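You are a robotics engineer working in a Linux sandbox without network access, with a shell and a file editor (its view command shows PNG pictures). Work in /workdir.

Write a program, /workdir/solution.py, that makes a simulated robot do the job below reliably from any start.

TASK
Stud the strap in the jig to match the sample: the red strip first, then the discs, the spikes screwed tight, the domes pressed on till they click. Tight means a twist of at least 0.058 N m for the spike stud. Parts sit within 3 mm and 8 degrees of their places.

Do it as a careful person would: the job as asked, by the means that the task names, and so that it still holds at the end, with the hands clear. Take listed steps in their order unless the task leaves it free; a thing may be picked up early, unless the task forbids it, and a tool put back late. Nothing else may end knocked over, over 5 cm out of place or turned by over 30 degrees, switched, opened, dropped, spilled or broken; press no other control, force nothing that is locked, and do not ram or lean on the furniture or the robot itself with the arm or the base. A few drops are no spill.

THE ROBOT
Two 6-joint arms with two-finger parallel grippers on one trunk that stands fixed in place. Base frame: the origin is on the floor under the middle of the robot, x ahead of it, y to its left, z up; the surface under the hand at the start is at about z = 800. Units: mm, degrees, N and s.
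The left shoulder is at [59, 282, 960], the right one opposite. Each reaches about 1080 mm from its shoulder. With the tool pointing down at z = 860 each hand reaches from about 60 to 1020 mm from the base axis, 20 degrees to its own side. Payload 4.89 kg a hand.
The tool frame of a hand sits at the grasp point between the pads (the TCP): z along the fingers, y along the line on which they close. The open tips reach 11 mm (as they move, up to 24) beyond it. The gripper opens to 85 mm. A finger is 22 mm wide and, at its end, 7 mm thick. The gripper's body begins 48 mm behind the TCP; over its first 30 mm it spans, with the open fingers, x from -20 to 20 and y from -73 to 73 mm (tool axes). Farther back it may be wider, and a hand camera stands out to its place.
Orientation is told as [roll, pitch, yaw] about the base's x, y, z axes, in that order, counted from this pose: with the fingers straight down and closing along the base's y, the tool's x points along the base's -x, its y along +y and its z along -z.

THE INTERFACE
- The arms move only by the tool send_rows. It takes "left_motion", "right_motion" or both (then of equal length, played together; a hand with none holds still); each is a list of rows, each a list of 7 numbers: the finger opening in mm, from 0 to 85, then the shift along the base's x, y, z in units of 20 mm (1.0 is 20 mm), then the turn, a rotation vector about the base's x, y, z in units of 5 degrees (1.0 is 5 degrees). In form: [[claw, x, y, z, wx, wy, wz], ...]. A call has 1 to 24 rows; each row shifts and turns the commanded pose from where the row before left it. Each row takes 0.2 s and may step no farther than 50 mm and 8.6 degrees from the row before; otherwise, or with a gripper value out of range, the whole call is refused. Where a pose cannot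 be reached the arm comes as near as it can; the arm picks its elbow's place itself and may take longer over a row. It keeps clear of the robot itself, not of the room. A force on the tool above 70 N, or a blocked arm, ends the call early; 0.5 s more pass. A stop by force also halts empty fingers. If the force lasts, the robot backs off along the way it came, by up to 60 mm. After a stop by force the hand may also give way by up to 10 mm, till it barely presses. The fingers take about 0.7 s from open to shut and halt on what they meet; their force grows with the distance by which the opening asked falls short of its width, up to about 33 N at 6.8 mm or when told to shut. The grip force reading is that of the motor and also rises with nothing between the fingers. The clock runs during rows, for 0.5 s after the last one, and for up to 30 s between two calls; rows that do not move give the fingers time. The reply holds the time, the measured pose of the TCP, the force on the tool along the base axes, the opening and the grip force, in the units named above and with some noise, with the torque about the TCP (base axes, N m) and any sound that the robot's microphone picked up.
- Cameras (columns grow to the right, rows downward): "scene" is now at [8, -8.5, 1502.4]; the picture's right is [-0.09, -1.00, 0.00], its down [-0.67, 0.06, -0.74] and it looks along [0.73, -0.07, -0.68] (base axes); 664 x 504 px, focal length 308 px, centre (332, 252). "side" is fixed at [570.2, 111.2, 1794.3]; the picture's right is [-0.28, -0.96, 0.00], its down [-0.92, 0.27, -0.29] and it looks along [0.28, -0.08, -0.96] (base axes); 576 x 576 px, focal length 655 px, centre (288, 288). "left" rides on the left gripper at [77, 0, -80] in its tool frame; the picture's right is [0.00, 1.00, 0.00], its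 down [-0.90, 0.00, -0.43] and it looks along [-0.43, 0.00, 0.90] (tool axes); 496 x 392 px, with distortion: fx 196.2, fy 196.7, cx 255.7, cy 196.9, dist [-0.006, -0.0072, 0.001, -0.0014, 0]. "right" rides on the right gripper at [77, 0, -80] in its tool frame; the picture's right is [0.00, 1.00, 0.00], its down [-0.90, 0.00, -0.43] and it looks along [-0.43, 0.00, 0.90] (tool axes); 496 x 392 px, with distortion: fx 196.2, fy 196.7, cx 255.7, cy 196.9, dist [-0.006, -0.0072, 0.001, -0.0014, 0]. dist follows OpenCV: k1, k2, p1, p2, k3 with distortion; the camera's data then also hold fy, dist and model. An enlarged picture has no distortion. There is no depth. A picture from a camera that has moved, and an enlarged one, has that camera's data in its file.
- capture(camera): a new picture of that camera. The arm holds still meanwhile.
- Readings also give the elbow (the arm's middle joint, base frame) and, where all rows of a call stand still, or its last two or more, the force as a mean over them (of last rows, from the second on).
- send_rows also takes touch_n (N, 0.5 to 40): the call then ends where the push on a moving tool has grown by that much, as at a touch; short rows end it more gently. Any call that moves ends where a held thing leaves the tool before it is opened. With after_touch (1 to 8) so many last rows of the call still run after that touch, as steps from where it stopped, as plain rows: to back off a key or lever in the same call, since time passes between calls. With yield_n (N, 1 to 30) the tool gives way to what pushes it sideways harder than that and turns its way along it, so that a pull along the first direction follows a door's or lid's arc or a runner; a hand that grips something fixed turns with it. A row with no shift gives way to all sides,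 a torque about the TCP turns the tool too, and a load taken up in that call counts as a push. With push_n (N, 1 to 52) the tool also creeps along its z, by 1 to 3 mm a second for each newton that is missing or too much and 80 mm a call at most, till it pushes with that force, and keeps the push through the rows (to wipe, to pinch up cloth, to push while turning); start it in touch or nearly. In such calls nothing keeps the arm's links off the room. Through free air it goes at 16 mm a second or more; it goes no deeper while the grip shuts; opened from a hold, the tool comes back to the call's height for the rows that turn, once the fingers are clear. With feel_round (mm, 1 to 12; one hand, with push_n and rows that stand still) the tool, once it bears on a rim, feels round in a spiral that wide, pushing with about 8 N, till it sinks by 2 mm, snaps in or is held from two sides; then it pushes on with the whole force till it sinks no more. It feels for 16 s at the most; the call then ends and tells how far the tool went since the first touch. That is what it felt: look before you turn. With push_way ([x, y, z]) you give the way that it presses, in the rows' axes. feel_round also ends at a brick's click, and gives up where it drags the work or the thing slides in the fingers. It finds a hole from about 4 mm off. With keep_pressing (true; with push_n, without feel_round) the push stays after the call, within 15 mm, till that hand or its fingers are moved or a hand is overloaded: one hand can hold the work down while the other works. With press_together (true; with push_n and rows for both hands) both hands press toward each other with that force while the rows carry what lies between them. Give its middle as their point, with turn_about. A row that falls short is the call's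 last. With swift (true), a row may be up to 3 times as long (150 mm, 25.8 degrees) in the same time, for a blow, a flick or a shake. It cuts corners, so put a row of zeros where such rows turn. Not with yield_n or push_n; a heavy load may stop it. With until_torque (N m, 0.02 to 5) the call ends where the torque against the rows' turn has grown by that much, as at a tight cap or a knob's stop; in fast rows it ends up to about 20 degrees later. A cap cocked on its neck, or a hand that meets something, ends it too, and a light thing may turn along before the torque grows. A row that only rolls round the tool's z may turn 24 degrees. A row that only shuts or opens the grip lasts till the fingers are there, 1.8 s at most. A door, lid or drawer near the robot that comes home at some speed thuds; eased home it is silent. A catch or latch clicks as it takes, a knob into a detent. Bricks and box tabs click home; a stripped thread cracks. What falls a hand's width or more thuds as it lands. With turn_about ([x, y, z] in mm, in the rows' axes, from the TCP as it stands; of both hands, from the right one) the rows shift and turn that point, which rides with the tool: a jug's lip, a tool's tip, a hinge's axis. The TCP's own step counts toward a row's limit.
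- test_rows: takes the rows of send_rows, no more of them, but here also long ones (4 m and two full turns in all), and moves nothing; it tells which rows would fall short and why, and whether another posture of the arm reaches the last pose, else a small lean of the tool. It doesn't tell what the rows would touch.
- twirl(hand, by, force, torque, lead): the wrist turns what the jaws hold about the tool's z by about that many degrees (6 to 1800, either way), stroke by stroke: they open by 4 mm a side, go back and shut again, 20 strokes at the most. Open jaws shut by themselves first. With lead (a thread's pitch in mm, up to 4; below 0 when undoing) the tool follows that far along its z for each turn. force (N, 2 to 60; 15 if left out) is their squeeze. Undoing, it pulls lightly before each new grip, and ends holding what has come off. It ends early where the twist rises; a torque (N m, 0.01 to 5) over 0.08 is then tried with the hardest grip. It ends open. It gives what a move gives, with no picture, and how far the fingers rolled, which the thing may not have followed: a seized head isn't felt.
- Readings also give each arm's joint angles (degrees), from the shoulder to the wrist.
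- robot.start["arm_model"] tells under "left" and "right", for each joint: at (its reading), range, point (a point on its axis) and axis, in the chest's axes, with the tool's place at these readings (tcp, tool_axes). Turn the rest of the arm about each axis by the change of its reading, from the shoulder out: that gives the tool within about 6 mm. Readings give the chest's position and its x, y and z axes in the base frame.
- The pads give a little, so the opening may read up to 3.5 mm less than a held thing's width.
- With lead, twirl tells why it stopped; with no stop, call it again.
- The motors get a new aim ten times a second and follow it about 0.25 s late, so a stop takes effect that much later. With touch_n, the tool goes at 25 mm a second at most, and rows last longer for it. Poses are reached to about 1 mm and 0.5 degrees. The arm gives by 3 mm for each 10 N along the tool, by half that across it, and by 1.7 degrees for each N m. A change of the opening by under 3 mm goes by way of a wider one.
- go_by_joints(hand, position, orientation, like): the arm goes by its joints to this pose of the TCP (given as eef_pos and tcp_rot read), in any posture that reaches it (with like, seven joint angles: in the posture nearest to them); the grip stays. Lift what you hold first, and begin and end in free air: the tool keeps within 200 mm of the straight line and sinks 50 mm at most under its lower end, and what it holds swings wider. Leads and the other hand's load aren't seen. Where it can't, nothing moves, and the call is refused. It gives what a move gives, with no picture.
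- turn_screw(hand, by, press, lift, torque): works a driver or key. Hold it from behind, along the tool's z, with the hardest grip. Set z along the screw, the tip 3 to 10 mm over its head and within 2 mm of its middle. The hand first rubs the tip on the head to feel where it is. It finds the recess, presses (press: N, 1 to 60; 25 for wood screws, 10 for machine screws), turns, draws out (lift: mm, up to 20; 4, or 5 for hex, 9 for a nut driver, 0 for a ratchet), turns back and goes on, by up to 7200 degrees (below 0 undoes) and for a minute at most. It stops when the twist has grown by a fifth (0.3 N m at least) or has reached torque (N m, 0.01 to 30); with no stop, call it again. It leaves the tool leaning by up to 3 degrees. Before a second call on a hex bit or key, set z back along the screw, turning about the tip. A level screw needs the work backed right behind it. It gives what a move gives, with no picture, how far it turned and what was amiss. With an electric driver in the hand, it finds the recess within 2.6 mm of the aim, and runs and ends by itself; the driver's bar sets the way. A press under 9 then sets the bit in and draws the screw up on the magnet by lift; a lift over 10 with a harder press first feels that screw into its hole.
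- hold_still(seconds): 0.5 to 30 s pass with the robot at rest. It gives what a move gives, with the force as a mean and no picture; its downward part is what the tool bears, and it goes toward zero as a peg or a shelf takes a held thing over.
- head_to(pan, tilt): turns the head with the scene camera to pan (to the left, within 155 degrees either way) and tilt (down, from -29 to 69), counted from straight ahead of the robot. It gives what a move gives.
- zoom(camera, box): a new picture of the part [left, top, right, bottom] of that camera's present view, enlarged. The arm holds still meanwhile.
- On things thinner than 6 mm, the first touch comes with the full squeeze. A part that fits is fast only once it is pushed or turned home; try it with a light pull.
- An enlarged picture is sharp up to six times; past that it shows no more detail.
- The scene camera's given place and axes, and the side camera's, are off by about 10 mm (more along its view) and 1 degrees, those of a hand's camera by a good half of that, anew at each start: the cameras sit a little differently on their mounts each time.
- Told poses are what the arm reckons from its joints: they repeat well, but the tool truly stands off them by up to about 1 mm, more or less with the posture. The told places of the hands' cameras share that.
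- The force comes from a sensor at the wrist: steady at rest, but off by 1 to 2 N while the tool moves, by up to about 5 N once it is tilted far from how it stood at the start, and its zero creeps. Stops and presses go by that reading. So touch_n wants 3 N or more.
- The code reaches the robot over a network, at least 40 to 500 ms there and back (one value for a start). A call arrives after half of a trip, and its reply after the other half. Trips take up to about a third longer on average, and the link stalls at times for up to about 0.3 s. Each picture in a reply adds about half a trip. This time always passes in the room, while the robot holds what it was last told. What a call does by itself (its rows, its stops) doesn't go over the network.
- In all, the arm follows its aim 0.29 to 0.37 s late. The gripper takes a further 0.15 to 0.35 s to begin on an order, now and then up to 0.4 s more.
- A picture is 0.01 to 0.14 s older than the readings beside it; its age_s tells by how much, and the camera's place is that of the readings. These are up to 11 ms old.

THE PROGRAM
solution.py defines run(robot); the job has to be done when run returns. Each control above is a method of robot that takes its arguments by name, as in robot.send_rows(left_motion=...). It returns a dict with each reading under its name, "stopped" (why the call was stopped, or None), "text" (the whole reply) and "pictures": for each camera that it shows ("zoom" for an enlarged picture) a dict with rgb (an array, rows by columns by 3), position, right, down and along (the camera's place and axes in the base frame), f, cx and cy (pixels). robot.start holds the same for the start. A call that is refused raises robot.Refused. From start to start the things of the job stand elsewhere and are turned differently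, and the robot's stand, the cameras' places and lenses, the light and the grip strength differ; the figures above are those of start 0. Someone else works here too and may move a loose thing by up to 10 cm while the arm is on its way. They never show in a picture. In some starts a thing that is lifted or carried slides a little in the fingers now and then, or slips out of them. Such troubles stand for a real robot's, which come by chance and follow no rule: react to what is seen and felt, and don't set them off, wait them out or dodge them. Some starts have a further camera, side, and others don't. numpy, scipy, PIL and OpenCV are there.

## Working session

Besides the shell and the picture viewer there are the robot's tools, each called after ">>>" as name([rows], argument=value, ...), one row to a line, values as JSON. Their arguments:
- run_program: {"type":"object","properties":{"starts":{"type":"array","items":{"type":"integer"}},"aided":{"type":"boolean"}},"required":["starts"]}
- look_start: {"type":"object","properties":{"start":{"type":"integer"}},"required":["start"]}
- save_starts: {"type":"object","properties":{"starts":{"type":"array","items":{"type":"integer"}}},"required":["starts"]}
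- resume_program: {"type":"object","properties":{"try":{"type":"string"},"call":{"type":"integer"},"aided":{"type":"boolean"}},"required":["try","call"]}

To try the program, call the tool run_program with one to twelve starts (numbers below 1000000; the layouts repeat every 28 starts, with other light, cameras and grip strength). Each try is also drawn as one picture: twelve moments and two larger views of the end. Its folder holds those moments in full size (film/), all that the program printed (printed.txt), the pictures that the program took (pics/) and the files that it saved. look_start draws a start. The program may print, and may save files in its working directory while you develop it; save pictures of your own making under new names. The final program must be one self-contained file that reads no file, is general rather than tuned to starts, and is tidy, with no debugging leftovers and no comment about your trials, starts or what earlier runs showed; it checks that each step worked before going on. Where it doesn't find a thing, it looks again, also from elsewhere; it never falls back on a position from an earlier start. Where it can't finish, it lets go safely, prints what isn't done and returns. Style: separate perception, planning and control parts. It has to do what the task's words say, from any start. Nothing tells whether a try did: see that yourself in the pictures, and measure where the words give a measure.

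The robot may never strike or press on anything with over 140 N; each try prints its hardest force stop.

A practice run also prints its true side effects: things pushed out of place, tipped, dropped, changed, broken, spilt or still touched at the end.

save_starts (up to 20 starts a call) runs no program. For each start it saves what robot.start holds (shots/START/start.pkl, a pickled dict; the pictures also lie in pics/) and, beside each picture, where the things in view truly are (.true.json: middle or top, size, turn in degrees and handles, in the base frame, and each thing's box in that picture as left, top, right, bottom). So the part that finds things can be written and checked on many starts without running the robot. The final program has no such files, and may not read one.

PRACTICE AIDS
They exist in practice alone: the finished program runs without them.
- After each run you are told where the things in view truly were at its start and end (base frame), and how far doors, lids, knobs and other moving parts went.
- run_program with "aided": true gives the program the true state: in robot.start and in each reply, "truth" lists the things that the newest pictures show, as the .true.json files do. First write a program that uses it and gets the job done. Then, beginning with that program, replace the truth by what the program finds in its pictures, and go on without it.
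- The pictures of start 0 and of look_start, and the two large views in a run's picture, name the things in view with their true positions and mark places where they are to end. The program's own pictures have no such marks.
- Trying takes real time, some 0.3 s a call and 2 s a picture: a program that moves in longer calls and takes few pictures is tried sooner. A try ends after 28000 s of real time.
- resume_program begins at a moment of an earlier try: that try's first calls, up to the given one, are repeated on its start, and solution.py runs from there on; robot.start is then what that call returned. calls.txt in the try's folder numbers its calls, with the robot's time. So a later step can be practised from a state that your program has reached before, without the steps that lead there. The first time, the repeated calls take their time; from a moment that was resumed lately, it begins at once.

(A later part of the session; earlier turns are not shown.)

```bash
cd /workdir && cat src/c_percep.py
```

```text
# ---------------------------------------------------------------- perception

class Picture:
    """A picture without distortion, and where its camera was."""

    def __init__(self, data, mount_error=Pose(np.zeros(3)), height_error=0.0):
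        self.rgb = np.ascontiguousarray(data["rgb"][..., :3])
        self.focal = float(data["f"])
        self.centre = np.array([data["cx"], data["cy"]]) - 0.5
        axes = Rotation.from_matrix(np.column_stack([data["right"], data["down"], data["along"]]))
        self.told = Pose(np.array(data["position"], float) - UP * height_error, axes.as_matrix())
        self.camera = self.told @ mount_error
        self._edge_fields = {}

    def project(self, points):
        local = self.camera.to_local(points)
        return local[..., :2] / np.maximum(local[..., 2:], 1.0) * self.focal + self.centre

    def rays(self, pixels):
        slopes = (pixels - self.centre) / self.focal
        rays = np.concatenate([slopes, np.ones_like(slopes[..., :1])], -1) @ self.camera.axes.T
        return rays / np.linalg.norm(rays, axis=-1, keepdims=True)

    def scale(self, point):
        """Pixels for each mm at a point."""
        return self.focal / max(self.camera.to_local(point)[2], 1.0)

    def contains(self, pixels, margin=0):
        size = np.array(self.rgb.shape[1::-1])
        return np.all((pixels >= margin) & (pixels <= size - 1 - margin), axis=-1)

    def sample(self, pixels, image=None):
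        pixels = np.asarray(pixels, np.float32)
        return cv2.remap(self.smooth if image is None else image, pixels[..., 0], pixels[..., 1],
                         cv2.INTER_LINEAR, borderMode=cv2.BORDER_REPLICATE)

    @cached_property
    def smooth(self):
        return cv2.GaussianBlur(self.rgb.astype(np.float32), (0, 0), 0.8)

    def edge_field(self, spread=0.0):
        """Crisp edges as complex numbers: twice their normal's angle, nearly whatever their contrast."""
        spread = round(spread * 2) / 2
        if spread not in self._edge_fields:
            if spread:
                sharp = self.edge_field()
                blurred = cv2.GaussianBlur(np.dstack([sharp.real, sharp.imag]), (0, 0), spread)
                edges = (blurred[..., 0] + 1j * blurred[..., 1]) * np.hypot(1.0, spread / 1.5)
            else:
                gradient = cv2.Scharr(self.smooth, -1, 1, 0) / 32 + 1j * cv2.Scharr(self.smooth, -1, 0, 1) / 32
                energy = (np.abs(gradient) ** 2).sum(-1)
                edges = (gradient ** 2).sum(-1) / (energy + 2 * cv2.GaussianBlur(energy, (0, 0), 3.5) + 0.3)
            self._edge_fields[spread] = edges.astype(np.complex64)
        return self._edge_fields[spread]


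def resample_loop(points, pixels, step):
    """Evenly spaced points of a closed curve, with their normals in the picture."""
    points, pixels = np.vstack([points, points[:1]]), np.vstack([pixels, pixels[:1]])
    sides = np.diff(pixels, axis=0)
    lengths = np.hypot(*sides.T) + 1e-9
    ends = np.cumsum(lengths)
    count = max(int(ends[-1] / step), 6)
    along = (np.arange(count) + 0.5) * ends[-1] / count
    side = np.searchsorted(ends, along)
    back = ((ends[side] - along) / lengths[side])[:, None]
    return points[side + 1] * (1 - back) + points[side] * back, sides[side, ::-1] * [1, -1] / lengths[side, None]


def outline(shape, pose, picture, step):
    """Points on the edges that a shape shows in a picture (about step mm apart), and their normals."""
    step *= picture.scale(pose.origin)
    loops = []
    for piece in shape.pieces or (shape.hull,):
        points = pose.to_world(piece)
        pixels = picture.project(points)
        order = cv2.convexHull(pixels.astype(np.float32), returnPoints=False)[:, 0]
        loops.append(resample_loop(points[order], pixels[order], step))
    sight = unit(pose.to_local(picture.camera.origin))
    for centre, radius, side in shape.rims:
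        if side * sight[2] > 0.3:
            rim = pose.to_world(centre + ring(radius, 0.0, 24))
            loops.append(resample_loop(rim, picture.project(rim), step / 2))
    return tuple(np.vstack(part) for part in zip(*loops))


def edge_weights(normals):
    """What an edge field is multiplied with to tell how well it agrees with these normals."""
    return ((normals[:, 0] - 1j * normals[:, 1]) ** 2).astype(np.complex64)


def agreement(shape, pose, pictures):
    """For each picture, how much of the outline lies on edges: about 0 by chance, 0.5 at best."""
    scores = []
    for picture in pictures:
        points, normals = outline(shape, pose, picture, 0.7)
        pixels = picture.project(points)
        keep = picture.contains(pixels, 2)
        if keep.sum() < 0.25 * len(keep):
            scores.append(0.0)
            continue
        columns, rows = np.rint(pixels[keep]).astype(int).T
        scores.append(float((picture.edge_field(0.5)[rows, columns] * edge_weights(normals[keep])).real.mean()))
    return np.array(scores)


def agreement_map(shape, pose, pictures, shifts, spread):
    """The mean agreement for many small shifts of one pose, tolerant by spread mm."""
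    total = np.zeros(len(shifts))
    middle = shape.middle(pose)
    for picture in pictures:
        points, normals = outline(shape, pose, picture, 2.2 * spread)
        edges = picture.edge_field(spread * picture.scale(middle))
        offsets = np.rint(picture.project(points) - picture.project(middle)).astype(np.int32)
        centres = np.rint(picture.project(middle + shifts)).astype(np.int32)
        columns, rows = (centres[:, None, k] + offsets[:, k] for k in (0, 1))
        inside = (columns >= 0) & (columns < edges.shape[1]) & (rows >= 0) & (rows < edges.shape[0])
        values = edges.take(rows * edges.shape[1] + columns, mode="clip") * inside
        total += (values @ edge_weights(normals)).real / max(len(points), 1)
    return total / len(pictures)


def nearest_edges(picture, pixels, normals, reach):
    """How far along each normal the nearest clear edge lies (pixels), and how clear it is."""
    steps = np.arange(-np.ceil(reach) - 1.5, np.ceil(reach) + 1.6, 0.5)
    line = pixels[:, None] + steps[None, :, None] * normals[:, None]
    tangents = (normals[:, ::-1] * [1, -1])[:, None]
    profile = sum(picture.sample(line + k * tangents) for k in (-1.2, 0.0, 1.2)) / 3
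    slope = np.linalg.norm(profile[:, 2:] - profile[:, :-2], axis=-1)
    before, here, after, offsets = slope[:, :-2], slope[:, 1:-1], slope[:, 2:], steps[2:-2]
    merit = np.sqrt(here) * ((here >= before) & (here > after)) * np.exp(-(offsets / reach) ** 2)
    best = np.arange(len(pixels)), merit.argmax(1)
    fraction = (before[best] - after[best]) / np.minimum(2 * (before[best] + after[best] - 2 * here[best]), -1e-6)
    clarity = (merit[best] > 0) * here[best] / (here[best] + 3.0)
    return offsets[best[1]] + 0.5 * np.clip(fraction, -0.5, 0.5), clarity


def fit_outline(shape, pose, pictures, freedom, reaches=(1.2, 0.9, 0.7, 0.5, 0.4, 0.3)):
    """Move a pose until its outline lies on the pictures' edges.

    freedom tells how far it may well be off: three shifts (mm) and three turns (degrees).
    """
    stiffness = np.diag(1.0 / np.maximum(freedom, 1e-3) ** 2)
    moved = np.zeros(6)
    for reach in reaches:
        pivot = shape.middle(pose)
        normal_matrix, pull = stiffness.copy(), -stiffness @ moved
        for picture in pictures:
            scale = picture.scale(pivot)
            points, normals = outline(shape, pose, picture, max(0.5, 1.5 / scale))
            pixels = picture.project(points)
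            offsets, clarity = nearest_edges(picture, pixels, normals, max(reach * scale, 1.5))
            clarity = clarity * picture.contains(pixels, 4)
            by_shift = np.column_stack([((picture.project(points + 0.1 * axis) - pixels) * normals).sum(1)
                                        for axis in np.eye(3)]) / (0.1 * scale)
            slopes = np.hstack([by_shift, np.radians(np.cross(points - pivot, by_shift))])
            offsets = offsets / scale
            weights = clarity / (1 + (offsets / (0.5 * reach)) ** 2) / 0.3 ** 2
            normal_matrix += slopes.T @ (slopes * weights[:, None])
            pull += slopes.T @ (weights * offsets)
        step = np.linalg.solve(normal_matrix, pull)
        moved += step
        pose = pose.turned(turn_by(step[3:]), pivot).shifted(step[:3])
    return pose


def grid(half, step, heights=(0.0,)):
    """Shifts that cover a square."""
    line = np.arange(-half, half + 1e-6, step)
    return np.array(list(itertools.product(line, line, heights)))


def rest_axes(shape):
    return [upright(360.0 * k / count, tilt) for tilt, count in REST_POSES[shape] for k in range(count)]


def refine_part(shape, pose, pictures):
    pose = fit_outline(shape, pose, pictures, (2, 2, 1, 8, 8, 15), (1.6, 1.3, 1.0, 0.8, 0.6, 0.5, 0.4, 0.3))
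    return Part(shape, pose, float(agreement(shape, pose, pictures).mean()))


def apart(sightings, distance):
    """The best sightings, no two of them closer than the distance."""
    kept = []
    for sighting in sorted(sightings, key=lambda s: -s.score):
        if all(gap(sighting.middle, other.middle) > distance for other in kept):
            kept.append(sighting)
    return kept


def search_parts(shapes, pictures, centre, half, ground, most):
    """Parts that rest in a square, likeliest first; ground gives the height under points."""
    tiles = int(np.ceil(half / 24))
    reach = half / tiles
    guesses = []
    for offset in grid(half - reach, 2 * reach):
        places = centre + offset + grid(reach, 1.0)
        places[:, 2] = ground(places)
        anchor = np.append((centre + offset)[:2], places[:, 2].mean())
        for shape in shapes:
            for axes in rest_axes(shape):
                pose = shape.resting(anchor, axes)
                scores = agreement_map(shape, pose, pictures, places - anchor, 0.7)
                for _ in range(2):
                    best = scores.argmax()
                    guesses.append(Part(shape, pose.shifted(places[best] - anchor), scores[best]))
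                    scores[np.linalg.norm(places - places[best], axis=1) < 10] = -1
    refined = []
    for spot in apart(guesses, 9)[:most]:
        for shape in shapes:
            rivals = [g for g in guesses if g.shape is shape and gap(g.middle, spot.middle) <= 9]
            rivals.sort(key=lambda g: -g.score)
            refined += [refine_part(shape, rival.pose, pictures) for rival in rivals[:3]]
    return apart(refined, 10)


def likeliest(shape, poses, pictures, half, heights):
    """The best of some poses, each shifted all over a square, and how far apart the shifts were."""
    spread = max(half / 12, 0.4)
    shifts = grid(half, spread, heights)
    scores = np.array([agreement_map(shape, pose, pictures, shifts, spread) for pose in poses])
    best, shift = np.unravel_index(scores.argmax(), scores.shape)
    return poses[best].shifted(shifts[shift]), spread


def yawed(pose, angles):
    return [pose.turned(turn(UP, angle), pose.origin) for angle in angles]


def find_near(shape, pose, pictures, half, freedom, yaws=(0.0,), heights=(0.0,)):
    """The shape where it is found within a square around a pose."""
    pose, spread = likeliest(shape, yawed(pose, yaws), pictures, half, heights)
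    pose = fit_outline(shape, pose, pictures, freedom, np.geomspace(3 * spread, 0.3, 7))
    return Part(shape, pose, float(agreement(shape, pose, pictures).mean()))


def redness(colours):
    return np.log((colours[..., 0] + 10.0) / (colours[..., 1] + 10.0))


def ends_show(strip, pictures):
    """Whether the red stops at both ends of the strip, which it does not if the pose is one hole off."""
    def red_at(x):
        points = strip.pose.to_world(box([x], np.linspace(-9, 9, 5), [STRIP.height]))
        seen = [(picture, picture.project(points)[None]) for picture in pictures]
        values = [np.median(redness(picture.sample(pixels))) for picture, pixels in seen if picture.contains(pixels).all()]
        return np.median(values) if values else np.nan

    return all(red_at(114.0 * end) - red_at(126.0 * end) > 0.12 for end in (-1, 1))


def fit_strip(pose, pictures):
    """The strip near a pose, level or propped up along one side."""
    sightings = []
    for roll in (0, 12, -12, 24, -24, 36, -36):
        rolled = Pose(pose.origin, upright(bearing(pose.axes[:, 0])) @ turn(X_AXIS, roll))
        rough = likeliest(STRIP, yawed(rolled, np.arange(-2.4, 2.5, 0.8)), pictures, 15, np.arange(-16, 13, 4))[0]
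        sightings.append(find_near(STRIP, rough, pictures, 6, (2, 2, 3, 4, 4, 1), (-0.4, 0, 0.4), (-4, -2, 0, 2, 4)))
        if sightings[-1].score > 0.48:
            break
    return max(sightings, key=lambda strip: strip.score)


def colour_at(points, pictures):
    """The name of the commonest colour at some points."""
    colours = np.vstack([picture.sample(picture.project(points)[None])[0] for picture in pictures])
    hue, saturation, _ = cv2.cvtColor(colours[None] / 255, cv2.COLOR_RGB2HSV)[0].T
    distances = np.abs((hue[:, None] - list(HUES.values()) + 180) % 360 - 180)
    return list(HUES)[np.bincount(distances.argmin(1), saturation, len(HUES)).argmax()]


def disc_colour(pose, pictures):
    return colour_at(pose.to_world(ring(8.6, DISC.height)), pictures)


def read_post(foot, pictures):
    """The parts that the sample has at one post, from its strip upward."""
    pictures = [picture for picture in pictures if picture.contains(picture.project(foot.origin), 14 * picture.scale(foot.origin))]
    if not pictures:
        raise Setback("the sample was not wholly in view")
    colour, parts = disc_colour(foot, pictures), []
    if colour != "red":
        parts.append(Part(DISC, foot, colour=colour))
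        foot = foot.shifted(UP * DISC.height)
    studs = [find_near(shape, foot, pictures, 4, (1, 1, 1, 1, 1, 1)) for shape in STUDS]
    return parts + [max(studs, key=lambda stud: stud.score)]


def plan_view(picture, centre, half, cell):
    """A picture redrawn as seen from above on a level square, and which cells it covers."""
    line = np.arange(-half, half + 1e-6, cell)
    places = centre + np.dstack([*np.meshgrid(line, line), np.zeros((len(line),) * 2)])
    pixels = picture.project(places)
    blur = max(0.4 * cell * picture.scale(centre), 0.4)
    view = picture.sample(pixels, cv2.GaussianBlur(picture.rgb.astype(np.float32), (0, 0), blur))
    return view, picture.contains(pixels), places


def match_plan(patches, picture, centre, half, cell, headings):
    """Where a plan of coloured patches lies on the level of the centre: its pose and how well it fits."""
    size = np.array(patches[0][2:4])
    view, covered, places = plan_view(picture, centre, half + np.hypot(*size) / 2, cell)
    view[~covered] = np.median(view[covered], axis=0)
    line = np.arange(-np.hypot(*size) // (2 * cell) + 1, np.hypot(*size) // (2 * cell)) * cell
    best = (-1.0, None)
    for heading in headings:
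        local = np.dstack(np.meshgrid(line, line)) @ upright(heading)[:2, :2]
        plan, inside = np.zeros((len(line), len(line), 3), np.float32), (np.abs(local) <= size / 2).all(-1)
        for x, y, length, width, colour in patches:
            plan[(np.abs(local - (x, y)) <= (length / 2, width / 2)).all(-1)] = colour
        scores = np.nan_to_num(cv2.matchTemplate(view, plan, cv2.TM_CCOEFF_NORMED, mask=inside.astype(np.float32)), posinf=0)
        _, score, _, (column, row) = cv2.minMaxLoc(scores)
        if score > best[0]:
            best = score, Pose(places[row + len(line) // 2, column + len(line) // 2], upright(heading))
    return best[1], best[0]


def spot_strip(picture, centre, half, ignore):
    """Where on the level of the centre a bar of the strip's size is reddest against its surroundings."""
    cell = 3.0
    view, covered, places = plan_view(picture, centre, half, cell)
    red, covered = redness(view), covered & ~ignore(places)
    red[~covered] = np.median(red[covered])
    line, best = np.arange(-46, 47) * cell, (-np.inf, None)
    for heading in np.arange(0.0, 180.0, 1.5):
        local = np.abs(np.dstack(np.meshgrid(line, line)) @ upright(heading)[:2, :2])
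        inside, bordered = (np.clip((size - local) / cell + 0.5, 0, 1).prod(-1) for size in ((120, 15), (132, 24)))
        border = bordered - inside
        _, score, _, (column, row) = cv2.minMaxLoc(cv2.filter2D(red, -1, inside / inside.sum() - border / border.sum()))
        if score > best[0]:
            best = score, Pose(places[row, column], upright(heading))
    return Part(STRIP, best[1], best[0])


def sight_posts(picture, strap):
    """The bare posts that a picture shows near the strap's pose: their middles on the strap, and their pixels."""
    lengths = [top - STRAP_TOP for top in POST_TOP.values()]
    row, sight = posts([np.mean(lengths)] * len(POST_OFFSETS), POST_OFFSETS), picture.rays(np.array(picture.rgb.shape[1::-1]) / 2)
    guesses = [find_near(row, strap.shifted(sight * depth), [picture], 14, (3, 3, 3, 0.05, 0.5, 1), (-1.5, 0, 1.5))
               for depth in range(-15, 16, 5)]
    strap, sightings = max(guesses, key=lambda guess: guess.score).pose, []
    for offset in POST_OFFSETS:
        foot = strap @ Pose(X_AXIS * offset)
        if picture.contains(picture.project(foot.origin + UP * 5), 7 * picture.scale(foot.origin)):
            seen = max((find_near(posts([length]), foot, [picture], 2.4, (1, 1, 0.01, 0.01, 0.01, 0.01)) for length in lengths),
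                       key=lambda post: post.score)
            if seen.score > 0.25:
                sightings.append((picture, np.array([offset, 0.0, seen.shape.height / 2]), picture.project(seen.middle)))
    return sightings


def fit_mount(sightings, strap):
    """How the camera sits off its told place, where on its level the strap is, and by how far each sighting misses."""
    doubts = np.array([5, 5, 8, 0.6, 0.6, 0.6, 20, 20, 3])

    def misses(values):
        error = Pose(values[:3], turn_by(values[3:6]))
        moved = Pose(strap.origin + flat(values[6:8]), upright(bearing(strap.axes[:, 0]) + values[8]))
        offsets = []
        for picture, middle, pixel in sightings:
            picture.camera = picture.told @ error
            offsets.append((picture.project(moved.to_world(middle)) - pixel) / picture.scale(moved.to_world(middle)))
        return error, moved, np.reshape(offsets, (-1, 2))

    best = least_squares(lambda values: np.append(misses(values)[2] / 0.15, values / doubts), np.zeros(9),
                         loss="soft_l1", x_scale=doubts)
    error, moved, offsets = misses(best.x)
    return error, moved, np.linalg.norm(offsets, axis=1)


def track_posts(pictures, strap):
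    """Sightings of the posts by a camera that sits off its told place; each picture helps to read the next."""
    error, sightings = Pose(np.zeros(3)), []
    for picture in pictures:
        picture.camera = picture.told @ error
        sightings += sight_posts(picture, strap)
        error, strap, misses = fit_mount(sightings, strap)
    sightings = [sighting for sighting, miss in zip(sightings, misses) if miss < 0.6]
    if len(sightings) < 2 * len(pictures) or len({id(sighting[0]) for sighting in sightings}) < len(pictures) - 1:
        raise Setback("too few posts were made out to calibrate a camera by")
    return sightings, strap
```

```bash
cd /workdir && cat src/d_plan.py
```

```text
# ---------------------------------------------------------------- planning

ROLL_LIMIT = 168.0      # of the last joint, a little inside its range
REACH_MARGIN = 3.0
STEEPEST_LEAN = 60.0
STANDS_UP_FROM = 14.0   # a stud let go at this tilt rocks upright
APPROACH_ROOM = 10.0    # the fingers open this much wider than a part to take it
RELEASE_ROOM = 7.0      # and this much to let it go
EVERY_HEADING = np.arange(0.0, 360.0, 15.0)


class Arm:
    """Closed-form inverse kinematics of one arm, elbow and wrist up."""

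    def __init__(self, start, side):
        model = start["arm_model"][side]
        points, axes = np.array(model["point"]), np.array(model["axis"])
        in_plane = points - np.outer(points @ axes[1], axes[1])
        self.side = side
        self.base = np.array(start["chest position"]) + points[0]
        self.sense = float(np.sign(axes[0][2]))
        self.upper_arm = np.linalg.norm(in_plane[3] - in_plane[1])
        self.forearm = np.linalg.norm(in_plane[4] - in_plane[3])
        self.side_step = (points[5] - points[0]) @ axes[1]
        self.wrist_link = np.linalg.norm(np.cross(points[6] - points[5], axes[6]))
        self.hand_length = abs((np.array(model["tcp"]) - points[5]) @ axes[6])

    def _wrist(self, tool):
        """The end of the forearm from the shoulder (out, up), and the direction of the link after it."""
        centre = tool.origin - self.hand_length * tool.z - self.base
        swing = np.arctan2(centre[1], centre[0]) - np.arcsin(self.side_step / max(np.hypot(*centre[:2]), 200.0))
        out = np.array([np.cos(swing), np.sin(swing), 0.0])
        x, y, z = tool.z
        link = unit([-z * out[0], -z * out[1], x * out[0] + y * out[1]])
        end = centre - self.wrist_link * link
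        return np.array([end @ out, end[2]]), link

    def slack(self, tool):
        """How much farther the arm could stretch."""
        return float(self.upper_arm + self.forearm - np.linalg.norm(self._wrist(tool)[0]))

    def roll(self, tool):
        """The last joint's angle, counted in the sense that tightens a screw."""
        link = self._wrist(tool)[1] @ tool.axes
        return float(np.degrees(np.arctan2(link[1], -link[0])))

    def with_roll(self, tool, roll):
        return Pose(tool.origin, tool.axes @ turn(UP, roll - self.roll(tool)))

    def wrist_height(self, tool):
        return float(self.base[2] + self._wrist(tool)[0][1])

    def reaches(self, tool):
        return self.slack(tool) >= REACH_MARGIN and abs(self.roll(tool)) <= ROLL_LIMIT

    def stretched(self, tool, most=45.0, pivot=24.0):
        """The pose leant outward, about a point of its axis, as little as brings it within reach, or None."""
        axis, pivot = np.cross(flat(tool.origin - self.base), UP), tool.to_world(UP * pivot)
        for lean in np.arange(0.0, most + 0.1, 0.5):
            leant = tool.turned(turn(axis, lean), pivot)
            if self.slack(leant) >= REACH_MARGIN:
                return leant
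        return None

    def outward(self, point):
        return bearing(point - self.base)


def box_surface(ranges, step):
    lines = [np.linspace(low, high, int(np.ceil((high - low) / step)) + 1) for low, high in ranges]
    points = box(*lines)
    return points[((points == points.min(0)) | (points == points.max(0))).any(1)]


@lru_cache(maxsize=None)
def hand_surface(opening):
    """Points all over the hand, in the tool frame."""
    fingers = [box_surface(ranges, 4.0 if ranges[0][1] < 15 else 8.0) for ranges in finger_boxes(opening)]
    return np.vstack(fingers + [box_surface(ranges, 10.0 if ranges[2][0] > -250 else 25.0) for ranges in BODY_BOXES])


class Terrain:
    """A map of how high things stand on and around the board."""
    HALF = np.array([640, 440])

    def __init__(self, board, parts=(), margin=0):
        self.board = board
        self.heights = np.full(2 * self.HALF[::-1], -BOARD_THICKNESS, np.float32)
        hulls = FIXTURES + TOOL_CORNER + [board.to_local(part.hull) for part in parts]
        for hull in sorted(hulls, key=lambda points: points[:, 2].max()):
            corners = cv2.convexHull(np.rint(hull[:, :2] + self.HALF).astype(np.int32))
            cv2.fillConvexPoly(self.heights, corners, float(hull[:, 2].max()))
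        if margin:
            self.heights = cv2.dilate(self.heights, cv2.getStructuringElement(cv2.MORPH_ELLIPSE, (2 * margin + 1,) * 2))

    def _cells(self, points):
        cells = np.rint(self.board.to_local(points)[..., :2] + self.HALF).astype(int).clip(0, 2 * self.HALF - 1)
        return cells[..., 1], cells[..., 0]

    def height(self, points):
        return self.board.origin[2] + self.heights[self._cells(points)]

    @cached_property
    def _open_radii(self):
        return cv2.distanceTransform((np.abs(self.heights) < 0.5).astype(np.uint8), cv2.DIST_L2, 5)

    def open_radius(self, points):
        """How far the board's face is bare around points."""
        return self._open_radii[self._cells(points)]

    def clearance(self, tool, opening, load=None):
        """How far the hand could sink. Beside the board its bulk keeps high, as anything may stand there."""
        local = hand_surface(round(opening))
        if load is not None:
            local = np.vstack([local, load])
        points = tool.to_world(local)
        heights = self.height(points)
        beside = heights < self.board.origin[2] - BOARD_THICKNESS + 0.1
        behind = np.maximum(-local[:, 2] - 10.0, 0.0)
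        return float((points[:, 2] - heights - np.where(beside, 0.35 * behind, np.minimum(0.1 * behind, 4.0))).min())


def waypoints(arm, start, goal):
    """Poses from start to goal, one for each row, along which the last joint turns evenly."""
    first, last = arm.roll(start), float(np.clip(arm.roll(goal), -ROLL_LIMIT, ROLL_LIMIT))
    swing = unit(np.cross(start.z, goal.z) + 1e-9 * X_AXIS) * angle_between(start.z, goal.z)
    count = max(int(np.ceil(np.linalg.norm(goal.origin - start.origin) / 42.0)), 1)
    while True:
        poses = [start]
        for share in np.arange(1, count + 1) / count:
            pose = Pose(start.origin + share * (goal.origin - start.origin), turn_by(share * swing) @ start.axes)
            poses.append(arm.with_roll(arm.stretched(pose) or pose, first + share * (last - first)))
        steps = list(zip(poses, poses[1:]))
        excess = max(max(np.linalg.norm(turn_between(a.axes, b.axes)) / 8.3, np.linalg.norm(b.origin - a.origin) / 48.0)
                     for a, b in steps)
        if excess <= 1.0 or count > 200:
            return poses[1:]
        count = max(int(count * excess), count + 1)


def route(arm, terrain, start, goal, opening, load=None, margin=6.0):
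    """The corners of a way to the goal that passes over everything in between."""
    between = [start] + waypoints(arm, start, goal)
    halves = [Pose((a.origin + b.origin) / 2, a.axes) for a, b in zip(between, between[1:])]
    lacking = [(margin - terrain.clearance(pose, opening, load), pose.origin[2]) for pose in between + halves]
    if max(lacking)[0] <= 0:
        return [goal]
    level = max(lack + z for lack, z in lacking)
    corners = [pose.shifted(UP * (level - pose.origin[2])) for pose in (start, goal) if level > pose.origin[2] + 1.0]
    return corners + [goal]


@dataclass(frozen=True, eq=False)
class Grip:
    """Where a part sits between the pads: its pose in the tool frame."""
    shape: Shape
    pose: Pose

    @classmethod
    def closing_on(cls, part, tool):
        """What becomes of a part when the pads centre and square it."""
        local = tool.inverse() @ part.pose
        if abs(local.z[1]) > 0.7:
            axes, level = turn(UP, -90 * np.sign(local.z[1])) @ turn(Y_AXIS, 90) @ turn(X_AXIS, 180), part.shape.height / 2
        else:
            axes, level = turn(Y_AXIS, np.degrees(np.arctan2(local.z[0], local.z[2]))), part.shape.wall / 2
        return cls(part.shape, Pose(local.to_world(UP * level) * [1, 0, 1] - axes[:, 2] * level, axes))

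    def aligned_with(self, seen):
        """The same grip, with the part turned about its own z as a picture shows it."""
        yaw = bearing(self.pose.axes.T @ seen.axes[:, 0])
        return Grip(self.shape, self.pose @ Pose(np.zeros(3), turn(UP, yaw)))

    @property
    def width(self):
        return self.shape.height if abs(self.pose.z[1]) > 0.7 else self.shape.width

    @cached_property
    def surface(self):
        points = box_surface(((-120, 120), (-15, 15), (0, 3)), 4.0) if self.shape is STRIP else self.shape.hull
        return self.pose.to_world(points)

    @property
    def hold(self):
        """How deep the line of contact lies inside the pads, on average and up to 3 mm."""
        line = self.pose.to_world(np.outer(np.linspace(0, self.shape.wall, 9), UP))
        inside = np.minimum(PAD_HALF_WIDTH - np.abs(line[:, 0]), fingertip(self.width) - line[:, 2])
        return float(inside.clip(0, 3).mean())

    def tool_for(self, foot, heading, tilt=0.0):
        """The tool pose that puts the part's foot there, tilted away from the heading."""
        return Pose(foot, upright(heading, -tilt)) @ self.pose.inverse()

    def fall(self, tilt=0.0):
        """How far the part is above the fingertips when it is tilted so."""
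        tool = self.tool_for(np.zeros(3), 0.0, tilt)
        return self.shape.lowest(tool @ self.pose) - lowest_corner(tool, self.width)

    def tool_on(self, spot, heading, tilt=0.0):
        """The tool pose at which the part, or the fingertips under it, meet the ground at a spot."""
        foot = self.shape.resting(spot, upright(heading, -tilt)).origin
        return self.tool_for(foot + UP * max(self.fall(tilt), 0.0), heading, tilt)


def lowest_corner(tool, opening):
    return float(tool.origin[2] + tool.z[2] * fingertip(opening) - PAD_HALF_WIDTH * abs(tool.axes[2, 0]))


@dataclass(eq=False)
class Pick:
    """A way to take hold of a part."""
    arm: Arm
    tool: Pose
    grip: Grip
    cost: float


@dataclass(eq=False)
class Move:
    """A pick and a putting down: on the seat or, for a new grip, on a spot of the board."""
    pick: Pick
    heading: float
    cost: float
    seat: Seat = None
    spot: np.ndarray = None
    tilt: float = 0.0


def cheapest(options):
    return min(filter(None, options), key=lambda option: option.cost, default=None)


class Planner:
    """Finds the next move for a part among the things that stand around it."""

    def __init__(self, arms, board, part, standing, whim=0.0):
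        """A whim adds up to that much to each pose's cost by chance, so that other ways get their turn."""
        self.arms, self.board, self.part, self.whim = arms, board, part, whim
        others = [other for other in standing if other is not part]
        self.terrain = Terrain(board, others, margin=1)
        self.roomy = Terrain(board, others, margin=5)

    def direct_move(self, arms, seats):
        """The cheapest move of these arms straight to one of the seats, or None."""
        return cheapest(self._to_seats(arms, self.part, seats) if self.part.pose.tilt < 30 else [])

    def preparing_move(self, arms, seats):
        """Their cheapest move to a spot from where the part is easier to seat, or None."""
        if self.part.pose.tilt < 30:
            return cheapest(self._relaying(arms, seats))
        return cheapest(self._standing_up(arms) or self._laying_out(arms))

    @cached_property
    def free_spots(self):
        """Open places on the board, the near and roomy ones first."""
        places = self.board.to_world(box(np.arange(-285, 286, 15), np.arange(-90, 91, 15), [0.0]))
        return sorted(places[self.terrain.open_radius(places) > 16.0], key=self._detour)

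    def _detour(self, spot):
        return gap(spot, self.part.middle) + 12 * max(28.0 - float(self.terrain.open_radius(spot)), 0.0)

    def setting_down(self, pick, spot, headings=EVERY_HEADING, tilt=0.0):
        """The cheapest move that puts a part on a spot, or None."""
        moves = []
        for heading in headings:
            cost = self._room(pick.arm, pick.grip.tool_on(spot, heading, tilt), pick.grip.width + RELEASE_ROOM)
            if cost is not None:
                moves.append(Move(pick, heading, pick.cost + cost + self._detour(spot) / 100, None, spot, tilt))
        return cheapest(moves)

    def _room(self, arm, tool, opening):
        """A cost for a tool pose, or None if it is out of reach or too close to something."""
        if not arm.reaches(tool) or arm.wrist_height(tool) < self.board.origin[2] + 125:
            return None
        if self.terrain.clearance(tool, opening) < -0.6:
            return None
        crowded = self.roomy.clearance(tool, opening + 4) < -1.5
        strained = max(20.0 - arm.slack(tool), 0.0) / 20 + abs(arm.roll(tool)) / 100 + abs(tool.origin[1] - arm.base[1]) / 300
        return 3.0 * crowded + strained + self.whim * np.random.random()

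    def _grasp(self, part, heading, lean, tilt, along):
        """The tool pose that holds a part best, if it is to be let go at that tilt."""
        shape, axes, lying = part.shape, tool_axes(heading, lean), part.pose.tilt > 30
        level = shape.lowest(part.pose) + (0.5 if lying else 1.5 if shape in STUDS else -2.0 - min(abs(lean), 20.0) / 14)
        width = Grip.closing_on(part, Pose(part.middle, axes)).width
        waist = part.pose.to_world(UP * (shape.wall if width == shape.width else shape.height) / 2)
        tool = Pose(waist - axes[:, 2] * fingertip(width), axes)
        tool = tool.shifted(UP * (level - lowest_corner(tool, width)))
        way = direction(heading)

        def merit(offset):
            grip = Grip.closing_on(part, tool.shifted(offset))
            return grip.hold - 0.2 * max(grip.fall(tilt) - 2.0, 0.0) - 0.03 * abs(offset @ way)

        best = (-np.inf, None)
        for hoped, shift in sorted(((merit(way * shift), shift) for shift in np.arange(-10, 10.1, 1.25)), reverse=True):
            if hoped <= best[0]:
                break
            lift = max(0.4 - self.terrain.clearance(tool.shifted(way * (shift + along)), width + APPROACH_ROOM), 0.0)
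            best = max(best, (merit(way * shift + UP * lift), tuple(way * shift + UP * lift)))
        tool = tool.shifted(best[1])
        return tool.shifted(way * along), Grip.closing_on(part, tool).hold

    def _pick(self, arm, part, headings, lean, tilt=0.0, along=0.0):
        """The cheapest pick with one of these headings, or None."""
        picks = []
        for heading in headings:
            rough = Pose(part.middle + direction(heading) * along + UP * 15, tool_axes(heading, lean))
            if arm.slack(rough) < -25 or abs(arm.roll(rough)) > ROLL_LIMIT + 5:
                continue
            tool, hold = self._grasp(part, heading, lean, tilt, along)
            grip = Grip.closing_on(part, tool)
            cost = self._room(arm, tool, grip.width + APPROACH_ROOM)
            if cost is not None and hold > 0.8:
                standing = part.pose.tilt < 30
                askew = standing * abs(np.degrees(part.pose.z @ direction(heading)))
                aside = standing * abs(grip.pose.origin[0]) * (2.0 if part.shape is SPIKE and not lean else 0.1)
                picks.append(Pick(arm, tool, grip, cost + 2 * (3.0 - hold) + askew / 2 + aside + abs(lean) / 5))
        return cheapest(picks)

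    def _upright_picks(self, arm, part):
        """Picks of an upright part, with ever more lean."""
        if part.shape is STRIP:
            headings = bearing(part.pose.axes[:, 0]) + np.array([0.0, 180.0])
            choices = [([heading], lean, along) for lean in (0, 10, -10, 20, -20, -30, -40)
                       for along in (0, -25, 25, -50, 50) for heading in headings]
        else:
            ahead = arm.outward(part.middle)
            choices = [(EVERY_HEADING + bearing(self.board.axes[:, 0]), 0, 0)]
            choices += [(ahead + np.arange(-75, 76, 15), lean, 0) for lean in (5, 10, 15, 20, 25)]
            choices += [(ahead + np.array([-140, -120, 120, 140]), lean, 0) for lean in (-30, -40)]
        return filter(None, (self._pick(arm, part, headings, lean, along=along) for headings, lean, along in choices))

    def _to_seats(self, arms, part, seats):
        moves = []
        for arm in arms:
            for pick in itertools.islice(self._upright_picks(arm, part), 1 if part.shape is SPIKE else None):
                if moves and pick.tool.tilt < 180 - 5 * cheapest(moves).cost:
                    break
                moves += filter(None, [self._seating(pick, seat) for seat in seats])
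        return moves

    def _seating(self, pick, seat):
        """The cheapest move that puts a part on its seat, or None."""
        arm, grip, foot = pick.arm, pick.grip, seat.pose.origin
        if grip.shape is SPIKE:
            tool = screwing_pose(arm, foot)
            centred = abs(grip.pose.origin[0]) < 1.0 and grip.pose.tilt > 170 and pick.tool.tilt > 179
            cost = pick.cost + abs(foot[1] - arm.base[1]) / 300
            return Move(pick, arm.outward(foot), cost + 2 * (180 - tool.tilt), seat) if tool and centred else None
        moves = []
        for heading in bearing(seat.pose.axes[:, 0]) + (np.array([0.0, 180.0]) if grip.shape is STRIP else EVERY_HEADING):
            tool = grip.tool_for(foot + UP * (max(grip.fall(), 0.0) + 1.0), heading)
            cost = self._room(arm, tool, grip.width + RELEASE_ROOM)
            swung = grip.shape is STRIP and tool.axes[:, 0] @ pick.tool.axes[:, 0] < 0
            if cost is not None and arm.stretched(tool.shifted(UP * 14), most=1.0):
                moves.append(Move(pick, heading, pick.cost + cost + 20 * swung, seat))
        return cheapest(moves)

    def _relaying(self, arms, seats):
        """Moves to a spot from where a hand can take the part straight to a seat."""
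        shape = self.part.shape
        picks = [pick for arm in arms for pick in itertools.islice(self._upright_picks(arm, self.part), 3)]
        takers = [arm for arm in self.arms
                  if shape is not SPIKE or any(screwing_pose(arm, seat.pose.origin) for seat in seats)]
        spots = [spot for spot in self.free_spots if any(within_easy_reach(arm, spot) for arm in takers)]
        spots.sort(key=lambda spot: self._detour(spot) + gap(spot, seats[0].pose.origin) / 2)
        for pick in sorted(picks, key=lambda pick: pick.cost) if shape is not STRIP else ():
            for spot in spots:
                move = self.setting_down(pick, spot)
                if move and self._to_seats(self.arms, Part(shape, Pose(spot)), seats):
                    return [move]
        return []

    def _tipping_pick(self, arm, part, tilt):
        """A pick from over the tip of a lying stud that lets it be brought to this tilt, or None."""
        lean = max(part.pose.tilt - tilt - STEEPEST_LEAN, 0.0)
        headings = [bearing(-part.pose.z)] if part.pose.tilt < 165 else EVERY_HEADING
        return self._pick(arm, part, headings, lean, tilt) if lean <= 36 else None

    def _standing_up(self, arms):
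        moves = []
        for pick in filter(None, (self._tipping_pick(arm, self.part, STANDS_UP_FROM) for arm in arms)):
            spots = (spot for spot in self.free_spots if within_easy_reach(pick.arm, spot))
            options = filter(None, (self.setting_down(pick, spot, tilt=STANDS_UP_FROM) for spot in spots))
            moves += itertools.islice(options, 12)
        return moves

    def _laying_out(self, arms):
        """Moves that put a stud on its side where, and pointing so that, it can be stood up."""
        shape, moves = self.part.shape, []
        for arm in arms:
            for pick, tilt in itertools.islice(self._lying_picks(arm), 1):
                for spot in self.free_spots:
                    headings = [heading for heading in EVERY_HEADING[::2]
                                if self._tipping_pick(arm, Part(shape, shape.resting(spot, upright(heading, -tilt))), STANDS_UP_FROM)]
                    move = self.setting_down(pick, spot, headings, tilt)
                    if move:
                        moves.append(move)
                        break
        return moves

    def _lying_picks(self, arm):
        """Picks of a stud that is not upright, each with the tilt at which to lay it down."""
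        part, tip = self.part, bearing(self.part.pose.z)
        if part.pose.tilt > 120:
            groups = [[(self._tipping_pick(arm, part, 90.0), 90.0)]]
        else:
            groups = ([(self._pick(arm, part, [tip + around], sign * lean, tilt), tilt)
                       for around, tilt in ((180, 88.0), (0, -88.0), (90, 88.0), (-90, 88.0))
                       for sign in ((1, -1) if lean else (1,))] for lean in (0, 10, 20, 30))
        for group in groups:
            yield from sorted((option for option in group if option[0]),
                              key=lambda option: option[0].cost + 5 * (option[0].grip.width != part.shape.width))


def within_easy_reach(arm, spot):
    return arm.slack(Pose(spot + UP * 26, TOOL_DOWN)) > 12


def viewing_pose(arm, point, height):
    """The tool over a point, leant toward it as far as the reach demands, or None."""
    return arm.stretched(Pose(point + UP * height, tool_axes(arm.outward(point))), pivot=height)


def screwing_pose(arm, foot):
    """The tool over a spike on its post, as near to upright as the reach allows, or None."""
    return arm.stretched(Pose(foot + UP * 31, tool_axes(arm.outward(foot))), most=2.5)
```

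```bash
cd /workdir && cat src/e_control.py
```

```text
# ---------------------------------------------------------------- control

MAX_ROWS = 24
ROLL_STEP = 23.0
STROKE = 165.0          # the hand screws from minus this to plus this
SNUG_TWIST = 0.04       # N m
AIMED_TWIST = 0.10      # N m; well over what counts as tight, as the reading is noisy


class Link:
    """The robot, and its latest readings."""

    def __init__(self, robot):
        self.robot = robot
        self.readings = robot.start
        self.heard = ""

    def call(self, control, **arguments):
        try:
            return getattr(self.robot, control)(**arguments)
        except self.robot.Refused as refusal:
            raise Setback(f"{control} was refused: {refusal}") from refusal

    def send(self, side, rows, **options):
        """Play rows on one arm; tells whether they were stopped early."""
        for first in range(0, len(rows), MAX_ROWS):
            motion = [[float(value) for value in row] for row in rows[first:first + MAX_ROWS]]
            self.readings = self.call("send_rows", **{side + "_motion": motion}, **options)
            self.heard += str(self.readings.get("heard") or "")
            if self.readings["stopped"]:
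                return True
        return False

    def look_around(self, pan, tilt):
        self.readings = self.call("head_to", pan=pan, tilt=tilt)
        return Picture(self.call("capture", camera="scene")["pictures"]["scene"])


class Hand:
    """One arm with its gripper and camera."""

    def __init__(self, link, side):
        self.link, self.side = link, side
        self.arm = Arm(link.robot.start, side)
        self.claw = min(self.opening, WIDE_OPEN)
        self.grip = None
        self.height_error = 0.0
        self.view = link.robot.start["pictures"][side]
        self.mount = self.pose.inverse() @ Picture(self.view).camera
        self.mount_error = Pose(np.zeros(3))

    def _read(self, name):
        return np.array(self.link.readings[f"{self.side}_{name}"], float)

    @property
    def pose(self):
        axes = Rotation.from_euler("xyz", self._read("tcp_rot"), degrees=True).as_matrix() @ TOOL_DOWN
        return Pose(self._read("eef_pos") - UP * self.height_error, axes)

    @property
    def opening(self):
        return float(self._read("grip_width"))

    @property
    def holding(self):
        return self.grip is not None and -3.0 < self.opening - self.grip.width < 2.0

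    @property
    def held(self):
        """The pose of the part in the hand."""
        return self.pose @ self.grip.pose

    @property
    def twist(self):
        """The torque that resists tightening."""
        return float(-self._read("ft_torque") @ self.pose.z)

    def _row(self, shift=(0, 0, 0), rotation=(0, 0, 0)):
        return [self.claw, *np.divide(shift, 20.0), *np.divide(rotation, 5.0)]

    def _send(self, rows, **options):
        return self.link.send(self.side, rows, **options)

    def move(self, *corners):
        """Go through free air, pausing at each corner."""
        rows, here = [], self.pose
        for corner in corners:
            for pose in waypoints(self.arm, here, corner):
                rows.append(self._row(pose.origin - here.origin, turn_between(here.axes, pose.axes)))
                here = pose
            rows.append(self._row())
        if self._send(rows):
            raise Setback(f"the {self.side} hand was stopped on its way")
        if np.linalg.norm(self.pose.origin - here.origin) > 8.0:
            raise Setback(f"the {self.side} hand did not arrive")

    def settle(self, goal):
        """Take out what is left of a move's error, in the arm's smallest steps."""
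        for _ in range(4):
            shift, rotation = goal.origin - self.pose.origin, turn_between(self.pose.axes, goal.axes)
            if np.abs(shift[:2]).max() <= 0.6 and abs(shift[2]) <= 0.8 and np.abs(rotation).max() <= 0.4:
                return
            self._send([self._row(np.clip(np.rint(shift), -9, 9), np.clip(np.rint(rotation * 2) / 2, -3, 3)), self._row()])

    def rise(self, distance):
        count = int(np.ceil(abs(distance) / 5.0))
        self._send([self._row(UP * distance / count)] * count)

    def feel(self, distance, step=1.2, force=3.5):
        """Go up, or down for a distance below zero, until something is felt; tells whether it was."""
        count = int(np.ceil(abs(distance) / step))
        return self._send([self._row(UP * distance / count)] * count + [self._row()], touch_n=force)

    def lower_to(self, goal, beyond=0.0):
        """Go down to a pose, the last of the way slowly; tells whether something was felt."""
        near = goal.shifted(UP * 4.0)
        shift, rotation = near.origin - self.pose.origin, turn_between(self.pose.axes, near.axes)
        count = int(np.ceil(np.linalg.norm(shift) / 4.0))
        if shift[2] < -2.0 and self._send([self._row(shift / count, rotation / count)] * count + [self._row()], touch_n=4.0):
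            return True
        self.settle(near)
        return self.feel(goal.origin[2] - beyond - self.pose.origin[2])

    def press(self, force):
        self._send([self._row()] * 6, push_n=force, push_way=[0.0, 0.0, -1.0])

    def tug(self):
        """Pull lightly at what is held; tells whether it is fast."""
        level = self.pose.origin[2]
        self.rise(1.0)
        fast = self.feel(5.0, step=0.8, force=3.0)
        if fast:
            self._send([self._row(UP * (level - self.pose.origin[2]))])
        return fast

    def set_claw(self, opening):
        self.claw = opening
        self._send([self._row()])

    def let_go(self):
        """Open a little and draw the fingers off upward."""
        self.set_claw(min(max(self.opening, self.grip.width if self.grip else 0.0) + RELEASE_ROOM, WIDE_OPEN))
        self.grip = None
        self.rise(10.0)

    def roll(self, degrees, step=ROLL_STEP, rest=0, **options):
        """Turn about the fingers' own axis; tells whether that was stopped early."""
        count = max(int(np.ceil(abs(degrees) / step)), 1)
        return self._send([self._row(rotation=self.pose.z * degrees / count)] * count + [self._row()] * rest, **options)

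    def roll_to(self, angle, **options):
        return self.roll(angle - self.arm.roll(self.pose), **options)

    def stroke(self):
        """One turn of the wrist with a light grip; tells whether the spike has become snug."""
        self.set_claw(SPIKE.width - 4.5)
        return self.roll_to(STROKE, until_torque=SNUG_TWIST)

    def go_back(self, tool):
        """Let the spike go and take the wrist back for the next stroke."""
        self.set_claw(SPIKE.width + RELEASE_ROOM)
        self.roll_to(-STROKE)
        self.settle(self.arm.with_roll(tool, self.arm.roll(self.pose)))

    def mean_twist(self):
        twists = []
        for _ in range(3):
            self._send([self._row()] * 2)
            twists.append(self.twist)
        return float(np.mean(twists))

    def tighten(self):
        """Turn slowly with the hardest grip; gives the twist that was reached."""
        idle = self.mean_twist()
        self.set_claw(0.0)
        twist = self.twist - idle
        for _ in range(4):
            self.roll(66.0, step=3.0, until_torque=max(AIMED_TWIST - twist, 0.03))
            twist = self.mean_twist() - idle
            if not SNUG_TWIST / 2 < twist < AIMED_TWIST - 0.015:
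                break
        return twist

    def look(self, point, width):
        """An enlarged picture of about that width around a point."""
        x, y, depth = (self.pose @ self.mount @ self.mount_error).to_local(point)
        size, focal = np.array(self.view["rgb"].shape[1::-1]), self.view["f"]
        half = (size / 2 - 1) * np.clip(focal * width / max(depth, 1.0) / size[0], 1 / 6, 1.0)
        centre = np.array([self.view["cx"], self.view["cy"]]) + np.array([x, y]) * focal / max(depth, 1.0)
        centre = np.clip(centre, half, size - half)
        reply = self.link.call("zoom", camera=self.side, box=[float(edge) for edge in (*(centre - half), *(centre + half))])
        return Picture(reply["pictures"]["zoom"], self.mount_error, self.height_error)

    def look_at_load(self, expected):
        """The held part as the camera shows it, in the tool frame."""
        shape = self.grip.shape
        picture = self.look(self.pose.to_world(shape.middle(self.grip.pose)), 200 if shape is STRIP else 50)
        picture.camera = self.pose.inverse() @ picture.camera
        return find_in_hand(shape, expected, picture)
```

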